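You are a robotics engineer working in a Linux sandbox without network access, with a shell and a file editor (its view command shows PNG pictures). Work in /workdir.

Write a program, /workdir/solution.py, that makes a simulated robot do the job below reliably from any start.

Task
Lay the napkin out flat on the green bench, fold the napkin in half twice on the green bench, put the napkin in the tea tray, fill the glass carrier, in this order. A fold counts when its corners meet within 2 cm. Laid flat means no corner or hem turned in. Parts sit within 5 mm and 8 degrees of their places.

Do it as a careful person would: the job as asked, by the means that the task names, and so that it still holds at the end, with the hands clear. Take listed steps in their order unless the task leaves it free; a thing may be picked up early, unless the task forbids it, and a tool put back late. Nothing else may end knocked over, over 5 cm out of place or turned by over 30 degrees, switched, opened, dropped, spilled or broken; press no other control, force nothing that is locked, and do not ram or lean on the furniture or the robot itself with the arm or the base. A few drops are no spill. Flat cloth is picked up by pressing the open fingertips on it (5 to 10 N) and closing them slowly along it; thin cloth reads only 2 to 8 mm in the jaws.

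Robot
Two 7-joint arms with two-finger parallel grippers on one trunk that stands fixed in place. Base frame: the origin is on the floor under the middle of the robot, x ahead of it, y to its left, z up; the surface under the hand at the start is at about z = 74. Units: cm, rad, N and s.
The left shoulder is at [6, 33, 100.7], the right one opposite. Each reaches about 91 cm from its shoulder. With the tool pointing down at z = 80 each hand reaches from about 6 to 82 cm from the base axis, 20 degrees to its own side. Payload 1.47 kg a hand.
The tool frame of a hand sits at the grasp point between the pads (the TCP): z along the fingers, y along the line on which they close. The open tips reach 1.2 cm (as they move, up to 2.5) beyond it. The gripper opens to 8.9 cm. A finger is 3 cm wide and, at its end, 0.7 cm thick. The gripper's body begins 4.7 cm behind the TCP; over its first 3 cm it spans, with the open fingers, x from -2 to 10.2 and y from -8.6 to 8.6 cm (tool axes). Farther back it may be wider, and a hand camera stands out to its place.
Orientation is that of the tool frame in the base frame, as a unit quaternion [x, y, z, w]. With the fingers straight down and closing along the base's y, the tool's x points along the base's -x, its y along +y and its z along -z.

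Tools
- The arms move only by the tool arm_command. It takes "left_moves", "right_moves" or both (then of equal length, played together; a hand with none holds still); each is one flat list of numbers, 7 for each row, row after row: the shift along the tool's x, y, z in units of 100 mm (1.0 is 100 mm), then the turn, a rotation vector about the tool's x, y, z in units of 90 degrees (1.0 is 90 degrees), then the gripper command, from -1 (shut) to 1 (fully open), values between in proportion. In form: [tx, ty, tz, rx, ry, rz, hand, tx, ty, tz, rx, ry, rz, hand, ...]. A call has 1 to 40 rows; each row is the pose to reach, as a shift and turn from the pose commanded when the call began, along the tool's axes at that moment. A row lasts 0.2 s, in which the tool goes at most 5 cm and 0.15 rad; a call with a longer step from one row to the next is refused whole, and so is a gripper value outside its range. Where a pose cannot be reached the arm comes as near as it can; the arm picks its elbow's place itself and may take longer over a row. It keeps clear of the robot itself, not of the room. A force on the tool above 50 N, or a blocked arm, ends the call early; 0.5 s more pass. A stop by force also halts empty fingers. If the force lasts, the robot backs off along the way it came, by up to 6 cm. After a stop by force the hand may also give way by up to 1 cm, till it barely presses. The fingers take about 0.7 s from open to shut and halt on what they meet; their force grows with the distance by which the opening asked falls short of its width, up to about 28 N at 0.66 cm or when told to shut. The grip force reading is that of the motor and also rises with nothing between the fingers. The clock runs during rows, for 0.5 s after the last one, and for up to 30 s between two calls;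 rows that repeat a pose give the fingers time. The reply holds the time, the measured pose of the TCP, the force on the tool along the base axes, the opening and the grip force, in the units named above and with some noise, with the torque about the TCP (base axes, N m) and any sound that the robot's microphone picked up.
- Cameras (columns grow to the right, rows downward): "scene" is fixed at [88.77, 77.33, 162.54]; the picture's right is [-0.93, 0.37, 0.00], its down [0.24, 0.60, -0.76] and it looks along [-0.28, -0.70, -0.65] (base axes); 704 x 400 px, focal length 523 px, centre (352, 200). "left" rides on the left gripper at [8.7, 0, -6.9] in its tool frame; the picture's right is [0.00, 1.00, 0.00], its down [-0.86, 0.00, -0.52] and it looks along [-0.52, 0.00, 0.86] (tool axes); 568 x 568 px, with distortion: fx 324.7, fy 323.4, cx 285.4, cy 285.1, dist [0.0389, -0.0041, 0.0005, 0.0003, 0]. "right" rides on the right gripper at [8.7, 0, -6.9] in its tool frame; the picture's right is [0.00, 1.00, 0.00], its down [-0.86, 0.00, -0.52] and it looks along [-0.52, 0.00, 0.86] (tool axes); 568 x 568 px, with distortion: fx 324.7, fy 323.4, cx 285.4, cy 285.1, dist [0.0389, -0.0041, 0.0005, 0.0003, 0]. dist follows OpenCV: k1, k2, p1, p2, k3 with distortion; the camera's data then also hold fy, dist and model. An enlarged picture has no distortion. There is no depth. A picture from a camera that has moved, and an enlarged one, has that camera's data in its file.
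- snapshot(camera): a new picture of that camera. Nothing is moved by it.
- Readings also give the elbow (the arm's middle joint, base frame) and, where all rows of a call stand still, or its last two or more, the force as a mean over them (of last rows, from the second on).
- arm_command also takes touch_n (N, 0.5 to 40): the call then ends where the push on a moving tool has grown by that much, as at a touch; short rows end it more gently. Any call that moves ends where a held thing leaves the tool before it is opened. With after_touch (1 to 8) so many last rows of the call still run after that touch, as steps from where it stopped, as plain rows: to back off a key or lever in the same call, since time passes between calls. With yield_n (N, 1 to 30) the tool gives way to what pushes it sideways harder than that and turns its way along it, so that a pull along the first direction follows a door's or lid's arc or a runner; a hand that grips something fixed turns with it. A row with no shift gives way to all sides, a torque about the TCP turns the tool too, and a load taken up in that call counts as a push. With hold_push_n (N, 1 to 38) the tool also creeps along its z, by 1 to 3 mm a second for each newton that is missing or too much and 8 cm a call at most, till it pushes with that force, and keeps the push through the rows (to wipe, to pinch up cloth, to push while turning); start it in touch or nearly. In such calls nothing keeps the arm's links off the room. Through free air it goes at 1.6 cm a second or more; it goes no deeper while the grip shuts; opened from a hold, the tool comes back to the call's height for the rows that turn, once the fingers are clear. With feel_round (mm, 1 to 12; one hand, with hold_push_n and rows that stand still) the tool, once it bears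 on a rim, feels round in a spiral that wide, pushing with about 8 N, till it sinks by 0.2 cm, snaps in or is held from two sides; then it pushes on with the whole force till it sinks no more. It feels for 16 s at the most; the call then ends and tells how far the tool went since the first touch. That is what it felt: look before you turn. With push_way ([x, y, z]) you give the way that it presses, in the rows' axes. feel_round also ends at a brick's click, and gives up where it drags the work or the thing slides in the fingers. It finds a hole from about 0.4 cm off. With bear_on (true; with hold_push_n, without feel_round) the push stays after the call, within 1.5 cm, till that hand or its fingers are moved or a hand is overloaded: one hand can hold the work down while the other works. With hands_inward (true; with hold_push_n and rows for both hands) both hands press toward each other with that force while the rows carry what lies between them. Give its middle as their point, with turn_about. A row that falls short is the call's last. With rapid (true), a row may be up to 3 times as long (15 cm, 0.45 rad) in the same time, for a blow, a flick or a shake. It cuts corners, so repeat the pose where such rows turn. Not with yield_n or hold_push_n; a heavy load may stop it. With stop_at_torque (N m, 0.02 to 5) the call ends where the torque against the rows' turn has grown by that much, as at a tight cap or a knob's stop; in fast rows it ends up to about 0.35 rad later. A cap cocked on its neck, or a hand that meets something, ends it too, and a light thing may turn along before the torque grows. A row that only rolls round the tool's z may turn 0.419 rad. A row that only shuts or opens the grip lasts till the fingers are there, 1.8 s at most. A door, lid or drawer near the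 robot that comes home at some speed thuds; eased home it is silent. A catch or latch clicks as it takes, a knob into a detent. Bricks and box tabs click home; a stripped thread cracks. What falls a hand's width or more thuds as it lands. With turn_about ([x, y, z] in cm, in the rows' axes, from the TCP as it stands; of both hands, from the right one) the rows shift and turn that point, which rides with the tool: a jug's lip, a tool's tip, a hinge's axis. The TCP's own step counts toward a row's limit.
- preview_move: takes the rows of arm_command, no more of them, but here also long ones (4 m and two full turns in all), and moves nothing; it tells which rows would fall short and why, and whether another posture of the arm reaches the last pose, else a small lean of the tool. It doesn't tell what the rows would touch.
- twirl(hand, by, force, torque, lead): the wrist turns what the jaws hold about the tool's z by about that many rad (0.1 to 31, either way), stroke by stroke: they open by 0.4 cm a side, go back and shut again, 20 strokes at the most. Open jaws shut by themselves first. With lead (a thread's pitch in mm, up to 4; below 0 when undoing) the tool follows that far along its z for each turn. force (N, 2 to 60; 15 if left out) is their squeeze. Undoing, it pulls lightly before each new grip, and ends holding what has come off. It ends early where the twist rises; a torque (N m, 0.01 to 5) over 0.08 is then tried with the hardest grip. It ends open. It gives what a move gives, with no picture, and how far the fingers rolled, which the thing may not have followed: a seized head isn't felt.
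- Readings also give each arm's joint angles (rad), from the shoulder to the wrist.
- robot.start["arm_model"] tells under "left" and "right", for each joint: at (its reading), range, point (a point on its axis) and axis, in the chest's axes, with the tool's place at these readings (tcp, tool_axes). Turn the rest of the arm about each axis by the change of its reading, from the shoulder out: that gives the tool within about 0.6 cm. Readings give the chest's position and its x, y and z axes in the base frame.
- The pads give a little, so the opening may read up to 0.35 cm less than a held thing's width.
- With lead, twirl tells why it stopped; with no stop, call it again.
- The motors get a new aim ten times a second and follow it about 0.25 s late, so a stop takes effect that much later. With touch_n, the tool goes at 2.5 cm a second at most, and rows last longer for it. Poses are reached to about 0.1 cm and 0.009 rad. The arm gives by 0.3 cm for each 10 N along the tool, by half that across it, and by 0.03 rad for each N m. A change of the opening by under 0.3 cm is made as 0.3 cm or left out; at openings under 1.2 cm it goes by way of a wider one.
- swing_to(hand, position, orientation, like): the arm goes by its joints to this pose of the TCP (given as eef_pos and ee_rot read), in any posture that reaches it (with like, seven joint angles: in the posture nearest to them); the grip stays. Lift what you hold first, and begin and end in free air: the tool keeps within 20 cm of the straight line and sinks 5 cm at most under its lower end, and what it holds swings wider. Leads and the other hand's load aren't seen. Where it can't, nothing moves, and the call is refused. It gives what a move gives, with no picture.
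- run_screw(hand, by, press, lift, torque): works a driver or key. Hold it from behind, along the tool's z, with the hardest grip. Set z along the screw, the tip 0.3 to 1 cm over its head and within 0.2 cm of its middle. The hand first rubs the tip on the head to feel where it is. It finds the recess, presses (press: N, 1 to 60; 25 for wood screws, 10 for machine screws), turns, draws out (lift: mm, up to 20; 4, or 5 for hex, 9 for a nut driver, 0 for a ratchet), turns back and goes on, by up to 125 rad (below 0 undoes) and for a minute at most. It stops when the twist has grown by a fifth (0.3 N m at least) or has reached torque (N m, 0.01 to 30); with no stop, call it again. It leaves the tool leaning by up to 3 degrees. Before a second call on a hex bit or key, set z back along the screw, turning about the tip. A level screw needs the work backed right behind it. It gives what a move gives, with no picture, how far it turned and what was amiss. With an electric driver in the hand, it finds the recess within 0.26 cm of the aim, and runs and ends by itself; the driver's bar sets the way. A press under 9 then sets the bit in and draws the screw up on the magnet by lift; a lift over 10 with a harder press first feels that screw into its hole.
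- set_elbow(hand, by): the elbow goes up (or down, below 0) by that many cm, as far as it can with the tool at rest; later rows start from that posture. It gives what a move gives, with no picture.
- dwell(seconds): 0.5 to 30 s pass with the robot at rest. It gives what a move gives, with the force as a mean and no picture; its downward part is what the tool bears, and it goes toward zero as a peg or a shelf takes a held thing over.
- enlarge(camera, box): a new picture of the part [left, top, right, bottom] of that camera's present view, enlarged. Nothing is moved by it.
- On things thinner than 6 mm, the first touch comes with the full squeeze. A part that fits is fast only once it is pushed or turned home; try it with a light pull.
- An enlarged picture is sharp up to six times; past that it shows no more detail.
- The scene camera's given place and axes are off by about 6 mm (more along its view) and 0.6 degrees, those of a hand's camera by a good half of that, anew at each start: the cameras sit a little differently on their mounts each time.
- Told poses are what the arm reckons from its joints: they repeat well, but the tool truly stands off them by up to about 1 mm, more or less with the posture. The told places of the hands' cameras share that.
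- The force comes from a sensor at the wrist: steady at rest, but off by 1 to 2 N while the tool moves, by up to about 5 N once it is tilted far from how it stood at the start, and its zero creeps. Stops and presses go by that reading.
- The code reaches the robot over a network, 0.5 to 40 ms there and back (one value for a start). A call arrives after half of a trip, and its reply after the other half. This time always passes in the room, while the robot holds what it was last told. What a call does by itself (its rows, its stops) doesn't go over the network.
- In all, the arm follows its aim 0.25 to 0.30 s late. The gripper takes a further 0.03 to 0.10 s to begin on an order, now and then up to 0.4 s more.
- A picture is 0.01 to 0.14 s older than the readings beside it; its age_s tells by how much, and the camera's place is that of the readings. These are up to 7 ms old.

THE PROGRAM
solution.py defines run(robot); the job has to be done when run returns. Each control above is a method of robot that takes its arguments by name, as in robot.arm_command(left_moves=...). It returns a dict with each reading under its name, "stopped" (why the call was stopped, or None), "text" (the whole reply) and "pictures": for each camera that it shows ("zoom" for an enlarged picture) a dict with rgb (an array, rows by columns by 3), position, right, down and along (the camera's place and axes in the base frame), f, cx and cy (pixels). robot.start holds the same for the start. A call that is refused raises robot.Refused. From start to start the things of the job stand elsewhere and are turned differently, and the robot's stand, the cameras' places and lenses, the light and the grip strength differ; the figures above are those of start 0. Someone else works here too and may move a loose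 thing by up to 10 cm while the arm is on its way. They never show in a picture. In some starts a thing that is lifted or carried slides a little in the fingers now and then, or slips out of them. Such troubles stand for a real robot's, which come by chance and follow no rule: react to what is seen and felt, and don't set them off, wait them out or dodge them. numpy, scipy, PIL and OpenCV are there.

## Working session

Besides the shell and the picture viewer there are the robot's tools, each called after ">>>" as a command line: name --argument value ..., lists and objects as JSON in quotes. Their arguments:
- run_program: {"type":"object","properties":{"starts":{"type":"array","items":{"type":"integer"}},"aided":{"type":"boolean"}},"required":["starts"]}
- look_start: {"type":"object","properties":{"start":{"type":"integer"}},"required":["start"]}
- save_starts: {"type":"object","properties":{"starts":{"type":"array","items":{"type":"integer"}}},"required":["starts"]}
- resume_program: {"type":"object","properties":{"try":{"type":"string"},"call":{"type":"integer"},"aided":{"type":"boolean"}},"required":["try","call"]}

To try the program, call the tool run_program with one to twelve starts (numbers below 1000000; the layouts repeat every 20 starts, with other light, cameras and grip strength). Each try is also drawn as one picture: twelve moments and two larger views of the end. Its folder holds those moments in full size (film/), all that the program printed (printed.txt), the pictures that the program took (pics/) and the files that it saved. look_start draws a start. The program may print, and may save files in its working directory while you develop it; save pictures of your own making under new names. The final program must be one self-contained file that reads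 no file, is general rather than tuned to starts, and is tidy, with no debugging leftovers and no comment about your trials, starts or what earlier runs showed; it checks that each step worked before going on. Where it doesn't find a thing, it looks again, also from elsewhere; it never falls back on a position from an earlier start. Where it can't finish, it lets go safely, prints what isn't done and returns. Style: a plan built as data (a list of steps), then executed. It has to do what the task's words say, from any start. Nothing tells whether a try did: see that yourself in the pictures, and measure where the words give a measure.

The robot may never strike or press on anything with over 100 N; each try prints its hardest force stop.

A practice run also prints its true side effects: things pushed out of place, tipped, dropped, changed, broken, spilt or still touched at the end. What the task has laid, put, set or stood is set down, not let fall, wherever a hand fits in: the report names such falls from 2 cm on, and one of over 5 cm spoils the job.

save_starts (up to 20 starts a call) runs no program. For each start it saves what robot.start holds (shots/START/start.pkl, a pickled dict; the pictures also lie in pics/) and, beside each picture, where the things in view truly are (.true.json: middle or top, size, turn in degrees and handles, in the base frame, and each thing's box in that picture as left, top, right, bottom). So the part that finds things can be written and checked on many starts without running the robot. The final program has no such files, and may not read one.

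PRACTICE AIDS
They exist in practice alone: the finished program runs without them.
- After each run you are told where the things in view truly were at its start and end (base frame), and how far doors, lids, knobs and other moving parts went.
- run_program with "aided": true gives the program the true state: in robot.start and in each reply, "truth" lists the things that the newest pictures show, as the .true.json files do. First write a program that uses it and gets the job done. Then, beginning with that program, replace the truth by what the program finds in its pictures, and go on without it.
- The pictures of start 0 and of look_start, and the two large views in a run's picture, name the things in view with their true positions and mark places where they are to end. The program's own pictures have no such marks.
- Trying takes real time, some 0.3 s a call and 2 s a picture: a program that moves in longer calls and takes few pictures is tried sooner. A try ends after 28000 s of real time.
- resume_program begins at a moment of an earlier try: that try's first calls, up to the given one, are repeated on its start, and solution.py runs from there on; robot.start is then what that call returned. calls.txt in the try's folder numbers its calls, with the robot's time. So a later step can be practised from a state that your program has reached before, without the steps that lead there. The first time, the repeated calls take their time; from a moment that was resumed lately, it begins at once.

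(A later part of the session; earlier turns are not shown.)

```bash
cd /workdir; ls -lt --time-style=+%H:%M dev | awk '{print $6,$7,$5}' | tr '\n' ';'; echo; grep -il "classic\|c-fold\|cfold" dev/*.py; ls runs | sed 's/_start.*//' | uniq -c | awk '{printf "%s:%s ",$2,$1}'
```

```text
  ;23:32 x23.py 2869;23:31 t11.py 2948;23:25 g8.py 1181;23:24 g7.py 1602;23:23 g6.py 1168;23:22 g5.py 1215;23:21 g4.py 647;23:21 g3.py 967;23:16 g2.py 775;23:15 g1.py 2336;23:12 f4.py 1693;23:11 s2.py 1502;22:43 t14.py 580;22:43 x22.py 1309;22:42 t13.py 1030;22:41 t12.py 1885;22:41 exp.py 37;22:27 r20.py 307;22:22 f3.py 1802;22:16 f2.py 1182;22:16 f1.py 1380;22:14 short.py 1100;21:20 x21.py 1363;21:13 x20.py 438;20:41 rs.py 1360;20:41 dbg.py 3769;20:33 e1.py 1000;20:33 s91.py 337;20:28 k2.py 1521;20:20 k1.py 1233;20:16 h9.py 1626;20:03 r11.py 1855;19:52 r10.py 409;19:36 lv.py 387;18:45 mkrs.py 1346;17:50 mock.py 2851;17:46 x10.py 1262;17:43 t10.py 563;17:34 r9.py 2003;17:28 r8.py 1413;17:20 r7.py 1046;17:06 r6.py 2070;16:59 r5.py 939;16:42 r4lib.py 1458;16:33 r4.py 2455;16:32 u1.py 1201;16:22 r3.py 1470;16:22 mm.py 402;16:17 r2.py 774;16:17 r0.py 1169;16:02 ss.py 391;15:49 r1.py 801;15:46 g9.py 1318;15:40 f9.py 810;15:03 t9.py 1090;14:58 x9.py 2100;14:53 c8.py 462;14:53 b8.py 2203;14:52 pick2.py 741;14:52 a9.py 775;14:51 a8.py 1804;14:14 t8.py 1295;14:14 x8.py 2130;14:08 pick.py 954;13:24 t3.py 850;13:24 x7.py 1118;13:24 ed.py 308;13:19 t7.py 787;13:17 t6.py 995;12:47 x6.py 880;12:47 draw.py 814;12:38 t5.py 949;11:51 x5.py 5590;11:50 t4.py 1218;11:40 opt2.py 1035;11:31 opt.py 1456;11:30 chain.py 4043;11:09 x1.py 453;11:09 stock.py 2562;10:00 x4.py 1859;10:00 xm.py 2703;09:37 sheet.py 659;09:08 x3.py 2283;09:08 xl.py 1414;08:18 x2.py 2109;08:04 build.py 491;08:01 e7.py 894;07:54 load.py 255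;07:49 vx.py 206;07:42 t2.py 964;07:40 e6.py 1027;07:39 t1.py 886;07:34 e5.py 690;07:34 xlib.py 5706;07:33 room.py 1396;07:29 e4.py 622;07:25 e3.py 930;07:25 last.sh 241;07:17 e2.py 643;07:08 mont.py 884;
002:1 003:1 004:6 005:1 006:1 007:1 008:1 009:8 010:1 011:6 012:4 013:12 014:1 015:1 016:1 017:12 018:1 019:12 020:12 021:12 022:1 023:1 024:1 025:12 026:12 027:12 028:12 029:1 030:1 031:1 032:1 033:1 034:1 035:1 036:1 037:1 038:1 039:1 040:1 041:1 042:1 043:1 044:1 045:1 046:1 047:1 048:1 049:1 050:1 051:1 052:1 053:12 054:1 055:1 056:1 057:1 058:1 059:1 060:1 061:1 062:1 063:1 064:1 065:1 066:1 067:1 068:1 069:1 070:1 071:1 072:1 073:1 074:12 075:1 076:12 077:12 
```

```bash
cd /workdir; for f in r4lib r4 r5 r6 r7 r8 r9 r11; do echo "## $f"; cat dev/$f.py; done | cut -c1-260
```

```text
## r4lib
def gather(arms,holds,push,mid):
    arms.move({h:k.pose.raised(1.4) for h,k in holds.items()},{**{h:k.pose.raised(0.25) for h,k in holds.items()},'step':0.5})
    d={h:arms.pose(h) for h in holds}; arms.move({**d,'rows':3},{**{h:p.but(grip=mid) for h,p in d.items()},'rows':5},hold_push_n=push); trace('gathered',[arms.width(h) for h in holds],own().tolist())
    d={h:arms.pose(h).raised(0.5) for h in holds}; arms.move(d,{h:p.but(grip=0.0) for h,p in d.items()}); trace('shut',[arms.width(h) for h in holds],own().tolist())
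def scene_shot(arms,tag,at):
    im=arms.robot.snapshot(camera='scene')['pictures']['scene']; v=View(im); c=v.pixels(at).astype(int)
    save(cv2.resize(np.ascontiguousarray(im['rgb'][max(0,c[1]-60):c[1]+60,c[0]-60:c[0]+60,::-1]),(400,400),interpolation=cv2.INTER_CUBIC),tag)
def lay_over(arms,holds,way,surface):
    u=unit(way); P={h:arms.pose(h) for h in holds}
    op={h:p.but(grip=3.0).over(0.35,surface).tip_at(p.tip[:2]) for h,p in P.items()}
    pl={h:k.pose.grip/2 for h,k in holds.items()}
    up={h:p.but(xy=p.xy+0.5*u,z=p.z+0.6*pl[h]) for h,p in op.items()}
    fw={h:p.but(xy=p.xy+(1.5+0.6*pl[h])*u,z=p.z+0.45*pl[h]) for h,p in op.items()}
    dn={h:p.but(xy=p.xy+(1.5+0.7*pl[h])*u,z=p.z+0.1) for h,p in op.items()}
    arms.move({**op,'rows':3},{**up,'step':1.0},{**fw,'step':1.0},{**dn,'step':0.7}); trace('pressed',[arms.force(h) for h in holds],own().tolist())
    arms.move({h:p.raised(6) for h,p in dn.items()})
## r4
def gather(arms,holds,push,mid):
    arms.move({h:k.pose.raised(1.4) for h,k in holds.items()},{**{h:k.pose.raised(0.25) for h,k in holds.items()},'step':0.5})
    d={h:arms.pose(h) for h in holds}; arms.move({**d,'rows':3},{**{h:p.but(grip=mid) for h,p in d.items()},'rows':5},hold_push_n=push); trace('gathered',[arms.width(h) for h in holds],own().tolist())
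    d={h:arms.pose(h).raised(0.5) for h in holds}; arms.move(d,{h:p.but(grip=0.0) for h,p in d.items()}); trace('shut',[arms.width(h) for h in holds],own().tolist())
def scene_shot(arms,tag,at):
    im=arms.robot.snapshot(camera='scene')['pictures']['scene']; v=View(im); c=v.pixels(at).astype(int)
    save(cv2.resize(np.ascontiguousarray(im['rgb'][max(0,c[1]-60):c[1]+60,c[0]-60:c[0]+60,::-1]),(400,400),interpolation=cv2.INTER_CUBIC),tag)
def lay_over(arms,holds,way,surface):
    u=unit(way); P={h:arms.pose(h) for h in holds}
    op={h:p.but(grip=3.0).over(0.35,surface).tip_at(p.tip[:2]) for h,p in P.items()}
    pl={h:k.pose.grip/2 for h,k in holds.items()}
    up={h:p.but(xy=p.xy+0.5*u,z=p.z+0.6*pl[h]) for h,p in op.items()}
    fw={h:p.but(xy=p.xy+(1.5+0.6*pl[h])*u,z=p.z+0.45*pl[h]) for h,p in op.items()}
    dn={h:p.but(xy=p.xy+(1.5+0.7*pl[h])*u,z=p.z+0.1) for h,p in op.items()}
    arms.move({**op,'rows':3},{**up,'step':1.0},{**fw,'step':1.0},{**dn,'step':0.7}); trace('pressed',[arms.force(h) for h in holds],own().tolist())
    arms.move({h:p.raised(6) for h,p in dn.items()})
def run(robot):
    arms,b=restore(robot); F=Folder(arms,b); f=F.fingers; k=ticket()
    op,push,mid=((8.9,10,1.6),(7.0,12,1.6))[k%2]; trace('VARIANT',op,push,mid)
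    holds={'left':f.pressing('left',np.array([33.2+2.6,-24.4]),0,op,[28],0.0),'right':f.pressing('right',np.array([49.8-0.8,-24.4]),180,op,[0],0.0)}
    f.approach(holds); gather(arms,holds,push,mid)
    way=270; end=np.array([42.4,-32.0]); hang=(NAPKIN-op)/2
    P=lambda rest,height,lean=0:F.drape_poses(holds,end-rest*unit(way),way,height,lean)
    trace([(p.numbers) for p in P(0,0.6).values()],gap_between(P(0,0.6)),gap_between(P(RUN,hang+3)))
    arms.move(P(7.6,hang+3),P(RUN,hang+3),step=3.5); arms.reading=arms.robot.dwell(seconds=1.0); trace_gaps('hung'); shot(arms,'right','hung')
    arms.move(P(RUN-1,hang+1.2),P(12,hang-2.3),P(0,0.6),step=2.0); trace_gaps('landed'); shot(arms,'right','landed')
    lay_over(arms,holds,way,BENCH); b.napkin=end+(0,5)
    trace_fold("fold2", b.see_napkin(height=30, z=BENCH + 0.6), way)
## r5
def run(robot):
    arms,b=restore(robot); F=Folder(arms,b); f=F.fingers; k=ticket(); h='right'
    op,inside,push,lean,off=((5.0,3.6,8,4,4.0),(5.0,3.6,8,4,7.0))[k%2]; trace('VARIANT',op,inside,push,lean,off)
    way=270; u=unit(way); edge=np.array([40.66+off,-36.3])
    pose=Pose(0,0,0,180,*(-lean*u),op).over(0).tip_at(edge+(op/2-inside)*u); hold=Hold(pose); holds={h:hold}
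    f.approach(holds); gather(arms,holds,push,1.8); peek(arms,h,'shut')
    tray=b.tray[:2]+(off,0)
    at=lambda xy,height,l=0.0:{h:tips_pose(h,xy,height,180,0.0,-l*u)}
    p=arms.pose(h).tip[:2]
    arms.move(at(p+3*u,3.0,lean),at(tray[:2]-14*u,3.2,20),at(tray[:2]+1*u,3.0,20),step=2.0); trace_gaps('mid')
    arms.move(at(tray[:2]+(9.6-inside)*u,1.1,25),step=2.0); trace_gaps('landed')
    holds={h:Hold(pose.but(grip=2*inside))}
    lay_over(arms,holds,way,TRAY_FLOOR); b.napkin=b.tray[:2]
    trace_fold("tray", b.see_napkin(height=30, z=BENCH + 1.0), way)
## r6
def side_shot(arms,at,tag):
    h='right'; p=Pose(0,0,0,180,-38,0); eye=np.array([at[0]+22,at[1],BENCH+12]); p=Pose(*(eye-p.axes@CAMERA),180,-38,0)
    scene_shot(arms,tag,at_height(at,BENCH))
def run(robot):
    arms,b=restore(robot); F=Folder(arms,b); f=F.fingers; k=ticket(); h='right'
    arms.grip={'left':0.0,'right':0.0}; way=270; u=unit(way)
    over,lean,off,high=((3.0,30,0.5,1),(0,0,0.5,1))[k%2]; trace('VARIANT',over,lean,off,high)
    P={g:arms.pose(g) for g in HANDS}; base=np.mean([p.tip[:2] for p in P.values()],0); base[0]=40.7+off
    op={g:p.but(grip=3.0).over(0.35).tip_at(p.tip[:2]) for g,p in P.items()}
    stops=[{**op,'rows':3}]
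    if over:
        stops+=[{**{g:p.but(xy=p.xy+0.5*u,z=p.z+2.2) for g,p in op.items()},'step':1.0},{**{g:p.but(xy=p.xy+(1.5+over)*u,z=p.z+2.0) for g,p in op.items()},'step':1.0}]
    arms.move(*stops,{g:p.raised(6) for g,p in stops[-1].items() if g in HANDS})
    b.napkin=base+(0,5); c=b.see_napkin(height=30, z=BENCH + 0.6); trace_fold("fold2",c,way); scene_shot(arms,'scene',at_height(b.napkin,BENCH))
    m,turn,size=c.frame(way); trace('front',m+size[0]/2*u,'base',base)
    g=5.0
    pose=Pose(0,0,0,180,*(-lean*u),g).over(0.25 if lean else 0.7).tip_at(base+(0.9 if lean else 0.3)*u); hold=Hold(pose); holds={h:hold}
    arms.travel({h:pose.but(xy=pose.xy+(4*u if lean else 0)).over(6)}); arms.move({h:pose.but(xy=pose.xy+(3*u if lean else 0))},{h:pose},step=1.5); peek(arms,h,'round')
    arms.move({h:pose.but(grip=0.0,z=pose.z),'rows':5}); peek(arms,h,'shut')
    p=arms.pose(h).tip[:2]; bite=3.8; hang=NAPKIN/2-bite; end=b.tray[:2]+(9.2-bite)*u+(off,0)
    at=lambda rest,height,l=0.0:{h:tips_pose(h,end-rest*u,height,180,0.0,-l*u)}
    arms.move({h:tips_pose(h,p,6,180,0.0,-lean*u)},at(26,hang+2,10),step=2.5); trace_gaps('hung'); shot(arms,h,'hung')
    arms.move(at(20,hang+1.5,10),at(11,hang-2.3,15),at(0,1.1,25),step=2.0); trace_gaps('landed')
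    lay_over(arms,{h:Hold(pose.but(grip=2*bite))},way,TRAY_FLOOR); b.napkin=b.tray[:2]
    trace_fold("tray", b.see_napkin(height=30, z=BENCH + 1.0), way)
## r7
def run(robot):
    arms,b=restore(robot); F=Folder(arms,b); f=F.fingers; k=ticket(); h='right'
    yaw,op,push,off=((180,8.9,10,(1.0,0.5)),(90,8.9,10,(0.5,1.0)))[k%2]; trace('VARIANT',yaw,op,push,off)
    mid=np.array([40.66,-27.7])+off; 
    pose=Pose(0,0,0,yaw,0,0,op).over(0).tip_at(mid); holds={h:Hold(pose)}
    f.approach(holds); gather(arms,holds,push,2.0); peek(arms,h,'shut')
    at=lambda xy,height:{h:tips_pose(h,xy,height,yaw,0.0)}
    goal=b.tray[:2]+off
    arms.move(at(mid,7),step=2.0); trace_gaps('up'); shot(arms,h,'up'); scene_shot(arms,'up',at_height(mid,80))
    arms.move(at(goal,7),step=3.0); arms.move(at(goal,2.5),at(goal,0.9),step=1.0); trace_gaps('landed'); shot(arms,h,'landed')
    d=arms.pose(h).over(0.3,TRAY_FLOOR); arms.move({h:d},step=0.5); d=arms.pose(h)
    arms.move({h:d,'rows':2},{h:d.but(grip=op).over(0.2,TRAY_FLOOR),'rows':6},hold_push_n=5); trace_gaps('ironed')
    arms.move({h:arms.pose(h).raised(5)},step=2.0); b.napkin=b.tray[:2]
    trace_fold("tray", b.see_napkin(height=30, z=BENCH + 1.0), 270)
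## r8
def iron2(arms,h,op,surface,push,start=0.0,way=None):
    d=arms.pose(h)
    o=(0,0) if way is None else unit(way)
    steps=[{h:d.but(grip=g,xy=d.xy+np.array(o)*(g-start)/2,z=d.z+tip_length(g)-tip_length(start)),'rows':2} for g in np.linspace(start,op,5)[1:]]
    arms.move({h:d,'rows':2},*steps,{**steps[-1],'rows':2},hold_push_n=push); trace_gaps('ironed %s'%arms.force(h))
def run(robot):
    arms,b=restore(robot); F=Folder(arms,b); f=F.fingers; k=ticket(); h='right'
    yaw,op,push,off,sweep=((180,8.9,10,(2.5,2.0),8),(180,8.9,10,(1.5,-3.0),-9))[k%2]; trace('VARIANT',yaw,op,push,off,sweep)
    mid=np.array([40.66,-27.7])+off; 
    pose=Pose(0,0,0,yaw,0,0,op).over(0).tip_at(mid); holds={h:Hold(pose)}
    f.approach(holds); gather(arms,holds,push,2.0)
    at=lambda xy,height:{h:tips_pose(h,xy,height,yaw,0.0)}
    goal=b.tray[:2]+off; u=np.array([0,np.sign(sweep)]); end=goal-3.0*u
    arms.move(at(mid,8),step=2.0); trace_gaps('up'); shot(arms,h,'up'); scene_shot(arms,'up',at_height(mid,80))
    arms.move(at(end-abs(sweep)*u,8),step=3.0); arms.move(at(end-0.5*abs(sweep)*u,4.5),at(end,1.2),step=1.0); trace_gaps('landed'); shot(arms,h,'landed')
    arms.move({h:arms.pose(h).over(0.7,TRAY_FLOOR)},step=0.5); iron2(arms,h,op,TRAY_FLOOR,6,0.0,90*np.sign(sweep))
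    arms.move({h:arms.pose(h).raised(5)},step=2.0); b.napkin=b.tray[:2]
    trace_fold("tray", b.see_napkin(height=30, z=BENCH + 1.0), 270)
## r9
def iron2(arms,h,op,surface,push,start=0.0,way=None):
    d=arms.pose(h)
    o=(0,0) if way is None else unit(way)
    steps=[{h:d.but(grip=g,xy=d.xy+np.array(o)*(g-start)/2,z=d.z+tip_length(g)-tip_length(start)),'rows':2} for g in np.linspace(start,op,5)[1:]]
    arms.move({h:d,'rows':2},*steps,{**steps[-1],'rows':2},hold_push_n=push); trace_gaps('ironed %s'%arms.force(h))
def gather2(arms,holds,push,mid):
    arms.move({h:k.pose.raised(1.4) for h,k in holds.items()},{**{h:k.pose.raised(0.25) for h,k in holds.items()},'step':0.5})
    d={h:arms.pose(h) for h in holds}; arms.move({**d,'rows':3},{**{h:holds[h].with_jaws(p,mid) for h,p in d.items()},'rows':7},hold_push_n=push); trace('gathered',[arms.width(h) for h in holds],own().tolist())
    d={h:arms.pose(h).raised(0.5) for h in holds}; arms.move(d,{h:p.but(grip=0.0) for h,p in d.items()}); trace('shut',[arms.width(h) for h in holds],own().tolist())
def run(robot):
    arms,b=restore(robot); F=Folder(arms,b); f=F.fingers; k=ticket(); h='right'
    yaw,op,push,off,sweep=((180,8.9,10,(1.5,-2.5),-9),(180,8.9,7,(2.5,-3.5),-9))[k%2]; trace('VARIANT',yaw,op,push,off,sweep)
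    mid=np.array([40.66,-27.7])+off; 
    pose=Pose(0,0,0,yaw,0,0,op).over(0).tip_at(mid); holds={h:Hold(pose,way=270)}
    f.approach(holds); gather2(arms,holds,push,2.0); mid=arms.pose(h).tip[:2]
    at=lambda xy,height:{h:tips_pose(h,xy,height,yaw,0.0)}
    goal=b.tray[:2]+off; u=np.array([0,np.sign(sweep)]); end=goal-4.0*u
    arms.move(at(mid-2*u,4),at(mid-4*u,9),step=2.0); trace_gaps('up'); shot(arms,h,'up'); scene_shot(arms,'up',at_height(mid,80))
    arms.move(at(end-abs(sweep)*u,9),step=3.0); arms.move(at(end-0.5*abs(sweep)*u,5),at(end,1.2),step=1.0); trace_gaps('landed'); shot(arms,h,'landed')
    arms.move({h:arms.pose(h).over(0.7,TRAY_FLOOR)},step=0.5); iron2(arms,h,op,TRAY_FLOOR,6,0.0,90*np.sign(sweep))
    arms.move({h:arms.pose(h).raised(5)},step=2.0); b.napkin=b.tray[:2]
    trace_fold("tray", b.see_napkin(height=30, z=BENCH + 1.0), 270)
## r11
EXP=dict(tries=9,until=1e9,shift1=0.0,shift2=0.5,skew2=0,hem2=1.2,push2=9,aside3=1.5,skew=0.6,taut=-0.05,trail2=35,asym=0,free2=0.3,near=1.8,open2=8.9,extra=0.0,dir2=1)
def rel(tag,way):
    C=own(); A=unit(way+np.array([180,90])); L=C[:,:2]@A.T
    trace(tag,'call',DBG['call'],'len',L[:,0]-L[:,0].min(),'side',L[:,1]-L[:,1].min(),'z',C[:,2]-74,'max %.2f'%norm(C[:,None]-C).max(),truth()[0]['lies_open'],truth()[0]['top_z'])
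def close(arms,b,tag):
    c=own()[:,:2].mean(0); v=b.view('right',c,20,[arms.pose('right').yaw,180])
    save(np.ascontiguousarray(v.picture['rgb'][...,::-1]),'s_'+tag)
def push(arms,F,start,end,force):
    way=heading(end-start)
    holds=[h for h in (F.fingers.pressing('right',start,way+t,0.0) for t in (90,270)) if h]
    pose=min(holds,key=lambda h:h.cost+abs(h.pose.yaw-180)/100).pose
    arms.travel({'right':pose.over(4)}); down=F.fingers.touch_down({'right':pose})
    arms.move({**down,'rows':3},{'right':down['right'].tip_at(end),'step':0.5},hold_push_n=force)
    rel('   pushed %s'%arms.force('right'),F.way)
    arms.move({'right':arms.pose('right').but(xy=arms.pose('right').xy-0.2*unit(way)).raised(3)},step=1.0)
    arms.reading=arms.robot.dwell(seconds=1.0); rel('   left',F.way)
def run(robot):
    arms,b=restore(robot); F=Folder(arms,b); F.way=180
    kind=['edge','press'][ticket()%2]; trace('VARIANT',kind,EXP)
    trace_gaps('fold1'); F.fold_again(); trace_gaps('fold2'); rel('folded',F.way); close(arms,b,'folded')
    A=unit(F.way+np.array([180,90]))
    for k in (0,1):
        L=own()[:,:2]@A.T; lo,hi=L.min(0),L.max(0)
        if hi[k]-lo[k]<0.9: continue
        s=np.zeros(2); s[1-k]=L[L[:,k].argmax(),1-k]-1.0; e=s.copy()
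        if kind=='edge': s[k]=hi[k]+1.5; e[k]=lo[k]+0.7+0.2
        else: s[k]=hi[k]-0.8+0.7; e[k]=lo[k]+0.7-0.3
        push(arms,F,s@A,e@A,2.5); close(arms,b,'pushed%d'%k)
```

```bash
cd /workdir; ls runs/077_start147/ runs/077_start147/pics | head -120 | tr '\n' ' '; grep -n "fold1\|sides\|gathered\|shut\|hung\|landed\|fold2" runs/077_start14[347]/log.txt | cut -c1-210
```

```text
runs/077_start147/: calls.txt d01_top.jpg d02_aim.jpg d03_top.jpg d04_top.jpg d05_aim.jpg d06_top.jpg d07_aim.jpg d08_aim.jpg d09_top.jpg d10_top.jpg d11_top.jpg d12_both.jpg d13_both.jpg d14_both.jpg d15_both.jpg d16_fold1.jpg d17_both.jpg d18_both.jpg d19_fold1.jpg d20_both.jpg d21_both.jpg d22_fold2.jpg film film.png log.txt moves.txt pics printed.txt solution.py views01_strip.pkl views02_strip.pkl views03_stack.pkl  runs/077_start147/pics: 000_left.json 000_left.png 000_right.json 000_right.png 000_scene.json 000_scene.png 002_left.json 002_left.png 004_left.json 004_left.png 008_left.json 008_left.png 010_right.json 010_right.png 012_right.json 012_right.png 017_right.json 017_right.png 022_left.json 022_left.png 033_left.json 033_left.png 035_left.json 035_left.png 038_left.json 038_left.png 041_left.json 041_left.png 043_right.json 043_right.png 046_right.json 046_right.png 050_right.json 050_right.png 057_left.json 057_left.png 071_left.json 071_left.png 085_left.json 085_left.png 088_left.json 088_left.png 091_left.json 091_left.png 093_right.json 093_right.png 095_right.json 095_right.png 099_right.json 099_right.png 101_left.json 101_left.png 104_left.json 104_left.png 117_right.json 117_right.png 121_right.json 121_right.png 131_left.json 131_left.png 137_left.json 137_left.png 140_left.json 140_left.png 155_right.json 155_right.png 159_left.json 159_left.png 160_right.json 160_right.png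 175_right.json 175_right.png 191_right.json 191_right.png 201_right.json 201_right.png 203_right.json 203_right.png 207_right.json 207_right.png 221_right.json 221_right.png 225_right.json 225_right.png runs/077_start143/log.txt:34:143 hung call 70 truth [[45.5, -7.9, 106.0], [48.7, -36.1, 104.7], [51.0, -32.4, 76.8], [48.1, -1.5, 81.0]] 0.13 107.7
runs/077_start143/log.txt:55:207 hung way 180 call 105 [[56.8, -2.7, 76.7], [57.4, -36.1, 76.6], [58.4, -36.5, 76.7], [57.9, -2.8, 76.8]] 0.07 93.2 pairs [1.08 1.11 33.84]
runs/077_start143/log.txt:56:213 landed call 106 [[49.8, -2.8, 74.2], [49.8, -36.2, 74.1], [49.9, -36.5, 74.3], [49.7, -2.7, 74.3]] 0.5 75.8 pairs [0.17 0.37 33.8]
runs/077_start143/log.txt:57:225 fold1 call 115 [[49.8, -2.8, 74.2], [49.8, -36.2, 74.1], [49.9, -36.5, 74.3], [49.7, -2.7, 74.3]] 0.52 75.5 pairs [0.17 0.37 33.8]
runs/077_start143/log.txt:59:225 sides -17.05 0.0 [([36.16, -20.11], 91.71), ([49.27, -19.62], 88.78)]
runs/077_start143/log.txt:61:235 gathered [(1.73, 9.4), (1.67, 9.2)] call 119 [[49.8, -5.2, 74.2], [50.5, -33.6, 74.1], [50.8, -33.7, 74.2], [49.5, -5.2, 74.3]] 0.43 77.0 pairs [0.32 0.33 28.53]
runs/077_start143/log.txt:63:237 shut [0.24, 0.27] call 121 [[49.7, -5.5, 74.2], [50.1, -33.4, 74.1], [50.3, -33.5, 74.3], [49.3, -5.6, 74.3]] 0.41 77.4 pairs [0.3 0.42 28.01]
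runs/077_start143/log.txt:64:240 hung way -90 call 123 [[49.2, -3.8, 76.0], [49.2, -4.9, 76.3], [48.2, -5.5, 76.4], [48.3, -3.1, 76.2]] 0.06 93.1 pairs [1.14 1.16 2.41]
runs/077_start143/log.txt:65:245 landed call 124 [[49.7, -12.6, 74.1], [48.5, -12.7, 74.1], [48.4, -13.8, 74.1], [48.9, -12.7, 74.3]] 0.23 77.6 pairs [0.45 0.83 1.77]
runs/077_start143/log.txt:66:262 fold2 call 134 [[50.4, -13.1, 74.1], [49.2, -13.1, 74.2], [49.1, -13.9, 74.1], [49.6, -13.1, 74.3]] 0.25 75.9 pairs [0.41 0.81 1.53]
runs/077_start143/log.txt:70:289 gathered [(1.67, 14.0)] call 147 [[50.8, -12.8, 74.1], [49.5, -12.7, 74.1], [49.4, -13.6, 74.1], [50.0, -12.8, 74.3]] 0.18 78.3 pairs [0.55 0.82 1.61]
runs/077_start143/log.txt:71:296 shut [0.71] call 149 [[50.7, -13.3, 74.1], [49.5, -13.2, 74.1], [49.3, -14.1, 74.1], [49.6, -13.3, 74.3]] 0.17 78.8 pairs [0.24 0.88 1.61]
runs/077_start143/log.txt:73:304 landed [0.3 -0.3 2.9] call 152 [[51.0, -45.3, 74.5], [49.8, -45.4, 74.5], [50.2, -47.2, 74.5], [49.2, -44.9, 74.6]] 0.16 79.4 pairs [0.79 1.2 2.51]
runs/077_start143/log.txt:83:342 gathered [(1.77, 13.4)] call 173 [[51.3, -45.7, 74.5], [50.2, -45.8, 74.5], [50.7, -47.7, 74.5], [50.3, -45.8, 74.7]] 0.17 78.9 pairs [0.22 1.02 2.09]
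runs/077_start143/log.txt:84:344 shut [0.71] call 175 [[51.0, -45.9, 74.6], [50.0, -46.0, 74.5], [50.5, -47.9, 74.5], [49.4, -45.6, 74.6]] 0.16 79.1 pairs [0.73 1.01 2.55]
runs/077_start143/log.txt:86:352 landed [0.2 -0.2 0.4] call 178 [[58.0, -12.1, 74.3], [56.9, -12.2, 74.1], [57.4, -14.5, 74.1], [56.1, -11.8, 74.3]] 0.17 78.8 pairs [0.92 1.12 3.]
runs/077_start143/log.txt:88:362 fold2 call 186 [[58.0, -12.4, 74.2], [56.9, -12.5, 74.1], [57.4, -14.7, 74.1], [56.3, -12.4, 74.3]] 0.26 76.4 pairs [0.64 1.11 2.56]
runs/077_start143/log.txt:96:401 hung call 205 truth [[47.4, -3.6, 106.8], [48.3, -4.7, 105.7], [50.0, -6.1, 105.9], [51.2, -33.2, 106.2]] 0.21 109.1
runs/077_start143/log.txt:106:432 hung call 222 truth [[48.0, -6.4, 107.9], [52.5, -8.8, 80.6], [42.0, -31.1, 84.1], [48.3, -33.3, 108.3]] 0.14 111.8
runs/077_start143/log.txt:132:503 hung way 180 call 264 [[59.5, -2.3, 76.7], [57.7, -3.1, 76.4], [55.8, -35.8, 76.5], [58.2, -35.6, 76.8]] 0.09 93.3 pairs [1.99 2.43 33.7]
runs/077_start143/log.txt:133:508 landed call 265 [[50.1, -1.7, 74.4], [49.8, -2.5, 74.1], [49.8, -36.2, 74.1], [50.0, -35.7, 74.8]] 0.5 75.9 pairs [0.88 0.91 34.5]
runs/077_start143/log.txt:134:525 fold1 call 274 [[50.2, -1.8, 74.4], [49.9, -2.6, 74.1], [49.8, -36.2, 74.2], [50.0, -35.7, 74.8]] 0.51 75.5 pairs [0.81 0.91 34.4]
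runs/077_start143/log.txt:136:525 sides -16.29 0.0 [([36.13, -19.69], 85.47), ([48.17, -19.17], 87.52)]
runs/077_start143/log.txt:138:534 gathered [(1.63, 9.8), (1.63, 7.9)] call 277 [[50.2, -4.2, 74.1], [49.6, -4.5, 74.1], [50.6, -33.9, 74.2], [50.8, -33.1, 75.0]] 0.44 76.8 pairs [0.67 1.15 29.7]
runs/077_start143/log.txt:139:537 shut [0.92, 0.27] call 279 [[50.6, -5.1, 74.1], [49.7, -4.9, 74.1], [49.9, -34.0, 74.3], [50.4, -32.4, 74.9]] 0.43 77.5 pairs [0.92 1.78 29.1]
runs/077_start143/log.txt:142:551 fold1 call 288 [[51.3, -3.6, 74.1], [50.5, -3.5, 74.1], [50.1, -36.3, 74.2], [50.6, -34.8, 74.9]] 0.5 75.6 pairs [0.81 1.73 32.8]
runs/077_start143/log.txt:144:551 sides -16.48 0.0 [([36.64, -20.1], 87.32), ([48.75, -19.03], 87.22)]
runs/077_start143/log.txt:146:560 gathered [(1.8, 10.2), (1.67, 10.3)] call 291 [[51.3, -5.4, 74.1], [50.8, -5.8, 74.1], [50.6, -34.4, 74.3], [51.2, -32.8, 74.8]] 0.43 77.2 pairs [0.64 1.78 29.01]
runs/077_start143/log.txt:148:566 shut [0.27, 0.27] call 293 [[49.7, -5.2, 74.1], [49.1, -5.4, 74.1], [49.2, -34.8, 74.3], [50.4, -32.5, 74.7]] 0.42 77.5 pairs [0.63 2.62 29.6]
runs/077_start143/log.txt:149:569 hung way -91 call 295 [[50.9, -1.2, 76.7], [50.1, -2.5, 76.5], [47.3, -3.1, 74.1], [48.9, -4.1, 76.8]] 0.08 93.0 pairs [1.54 2.02 4.83]
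runs/077_start143/log.txt:150:574 landed call 296 [[50.9, -13.1, 74.1], [49.8, -12.9, 74.1], [46.6, -11.0, 74.7], [48.7, -14.3, 74.1]] 0.25 77.3 pairs [1.12 1.78 4.82]
runs/077_start143/log.txt:151:590 fold2 call 305 [[50.9, -13.7, 74.1], [49.8, -13.3, 74.1], [47.2, -10.9, 74.7], [49.0, -14.3, 74.1]] 0.29 76.2 pairs [1.17 1.28 4.68]
runs/077_start144/log.txt:43:189 hung call 97 truth [[48.4, -27.2, 84.7], [50.1, -40.8, 107.1], [55.8, -11.6, 102.9], [49.0, -4.9, 101.7]] 0.24 111.8
runs/077_start144/log.txt:52:217 hung call 112 truth [[49.1, -10.8, 106.0], [47.9, -40.2, 105.6], [51.8, -39.7, 87.3], [45.6, -14.1, 81.0]] 0.14 109.0
runs/077_start144/log.txt:62:245 hung call 129 truth [[46.6, -10.2, 107.5], [48.5, -12.2, 75.8], [53.7, -43.3, 79.9], [47.6, -38.2, 105.7]] 0.13 108.5
runs/077_start144/log.txt:91:317 hung way 180 call 174 [[57.4, -6.6, 76.3], [57.3, -7.4, 76.7], [58.2, -39.7, 76.7], [58.1, -39.3, 76.6]] 0.09 93.4 pairs [0.42 0.9 33.11]
runs/077_start144/log.txt:92:323 landed call 175 [[50.3, -6.6, 74.6], [50.0, -6.5, 74.5], [49.9, -40.1, 74.2], [49.5, -39.9, 74.1]] 0.5 76.0 pairs [0.33 0.46 33.6]
runs/077_start144/log.txt:93:336 fold1 call 184 [[50.3, -6.6, 74.5], [50.1, -6.5, 74.5], [49.9, -40.1, 74.2], [49.5, -39.9, 74.1]] 0.51 75.4 pairs [0.22 0.46 33.6]
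runs/077_start144/log.txt:97:374 fold1 call 205 [[50.3, -6.6, 74.4], [50.1, -6.5, 74.4], [49.9, -40.0, 74.2], [49.5, -39.8, 74.1]] 0.51 75.4 pairs [0.22 0.46 33.5]
runs/077_start144/log.txt:99:374 sides -17.22 -0.07 [([36.3, -23.97], 92.61), ([49.17, -23.1], 91.12)]
runs/077_start144/log.txt:101:387 gathered [(1.63, 10.0), (1.73, 9.2)] call 210 [[50.1, -8.8, 74.5], [49.8, -8.8, 74.5], [50.5, -37.3, 74.2], [50.0, -37.2, 74.1]] 0.43 77.0 pairs [0.3 0.52 28.51]
runs/077_start144/log.txt:102:389 shut [0.29, 0.24] call 212 [[48.0, -8.5, 74.7], [47.9, -9.0, 74.5], [50.7, -36.8, 74.2], [50.1, -36.8, 74.1]] 0.42 77.5 pairs [0.55 0.61 28.43]
runs/077_start144/log.txt:103:391 hung way -90 call 214 [[47.3, -4.5, 75.7], [48.4, -4.2, 78.1], [49.2, -8.9, 76.4], [48.3, -8.7, 76.3]] 0.09 93.1 pairs [0.93 2.66 5.06]
runs/077_start144/log.txt:104:397 landed call 215 [[46.9, -14.9, 74.7], [48.1, -17.1, 74.5], [49.3, -17.6, 74.1], [48.1, -16.8, 74.1]] 0.24 77.6 pairs [0.5 1.36 3.66]
runs/077_start144/log.txt:105:412 fold2 call 225 [[47.8, -14.9, 74.8], [48.6, -17.1, 74.5], [49.8, -17.8, 74.1], [48.7, -16.8, 74.1]] 0.27 77.4 pairs [0.51 1.45 3.59]
runs/077_start147/log.txt:56:236 hung call 118 truth [[42.3, -17.8, 90.2], [49.9, -39.5, 106.4], [51.2, -12.0, 107.3], [47.3, -9.1, 97.4]] 0.25 110.0
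runs/077_start147/log.txt:68:268 hung call 136 truth [[46.8, -9.7, 107.3], [49.8, -41.0, 104.5], [52.7, -41.4, 79.1], [52.4, -8.5, 79.9]] 0.15 108.4
runs/077_start147/log.txt:99:339 hung way 180 call 180 [[55.8, -7.8, 76.7], [58.3, -41.4, 76.8], [59.0, -42.0, 76.7], [59.9, -8.7, 77.2]] 0.1 93.3 pairs [0.93 4.23 34.35]
runs/077_start147/log.txt:100:345 landed call 181 [[49.9, -7.7, 74.2], [50.1, -41.6, 74.1], [50.2, -42.1, 74.3], [49.6, -8.1, 74.4]] 0.51 75.7 pairs [0.54 0.55 34.4]
runs/077_start147/log.txt:101:359 fold1 call 190 [[50.1, -7.8, 74.3], [50.1, -41.6, 74.1], [50.2, -42.1, 74.3], [49.9, -8.1, 74.4]] 0.52 75.5 pairs [0.37 0.55 34.3]
runs/077_start147/log.txt:105:395 fold1 call 211 [[50.1, -7.8, 74.2], [50.1, -41.6, 74.1], [50.2, -42.1, 74.3], [49.9, -8.1, 74.3]] 0.52 75.5 pairs [0.37 0.55 34.3]
runs/077_start147/log.txt:107:395 sides -17.15 0.0 [([36.33, -25.7], 90.96), ([49.51, -24.94], 88.74)]
runs/077_start147/log.txt:109:406 gathered [(1.83, 10.2), (1.64, 10.6)] call 215 [[50.1, -10.2, 74.2], [51.1, -38.7, 74.1], [51.3, -39.2, 74.3], [50.0, -10.5, 74.3]] 0.43 77.0 pairs [0.33 0.57 29.02]
runs/077_start147/log.txt:110:409 shut [0.25, 0.25] call 217 [[49.8, -10.0, 74.2], [50.6, -38.6, 74.1], [50.7, -39.1, 74.2], [49.9, -10.7, 74.2]] 0.42 77.5 pairs [0.52 0.71 29.11]
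runs/077_start147/log.txt:111:411 hung way -90 call 219 [[49.4, -9.3, 74.7], [49.5, -11.3, 76.6], [49.2, -11.6, 76.5], [50.0, -8.9, 76.3]] 0.08 93.2 pairs [0.44 1.75 2.93]
runs/077_start147/log.txt:112:417 landed call 220 [[49.5, -16.4, 74.5], [49.1, -18.5, 74.1], [49.5, -19.1, 74.1], [50.3, -18.0, 74.1]] 0.25 77.6 pairs [0.72 1.3 2.73]
runs/077_start147/log.txt:113:432 fold2 call 229 [[49.9, -16.7, 74.5], [49.4, -18.6, 74.1], [49.8, -19.2, 74.1], [50.5, -18.3, 74.1]] 0.28 76.1 pairs [0.72 1.14 2.53]
```

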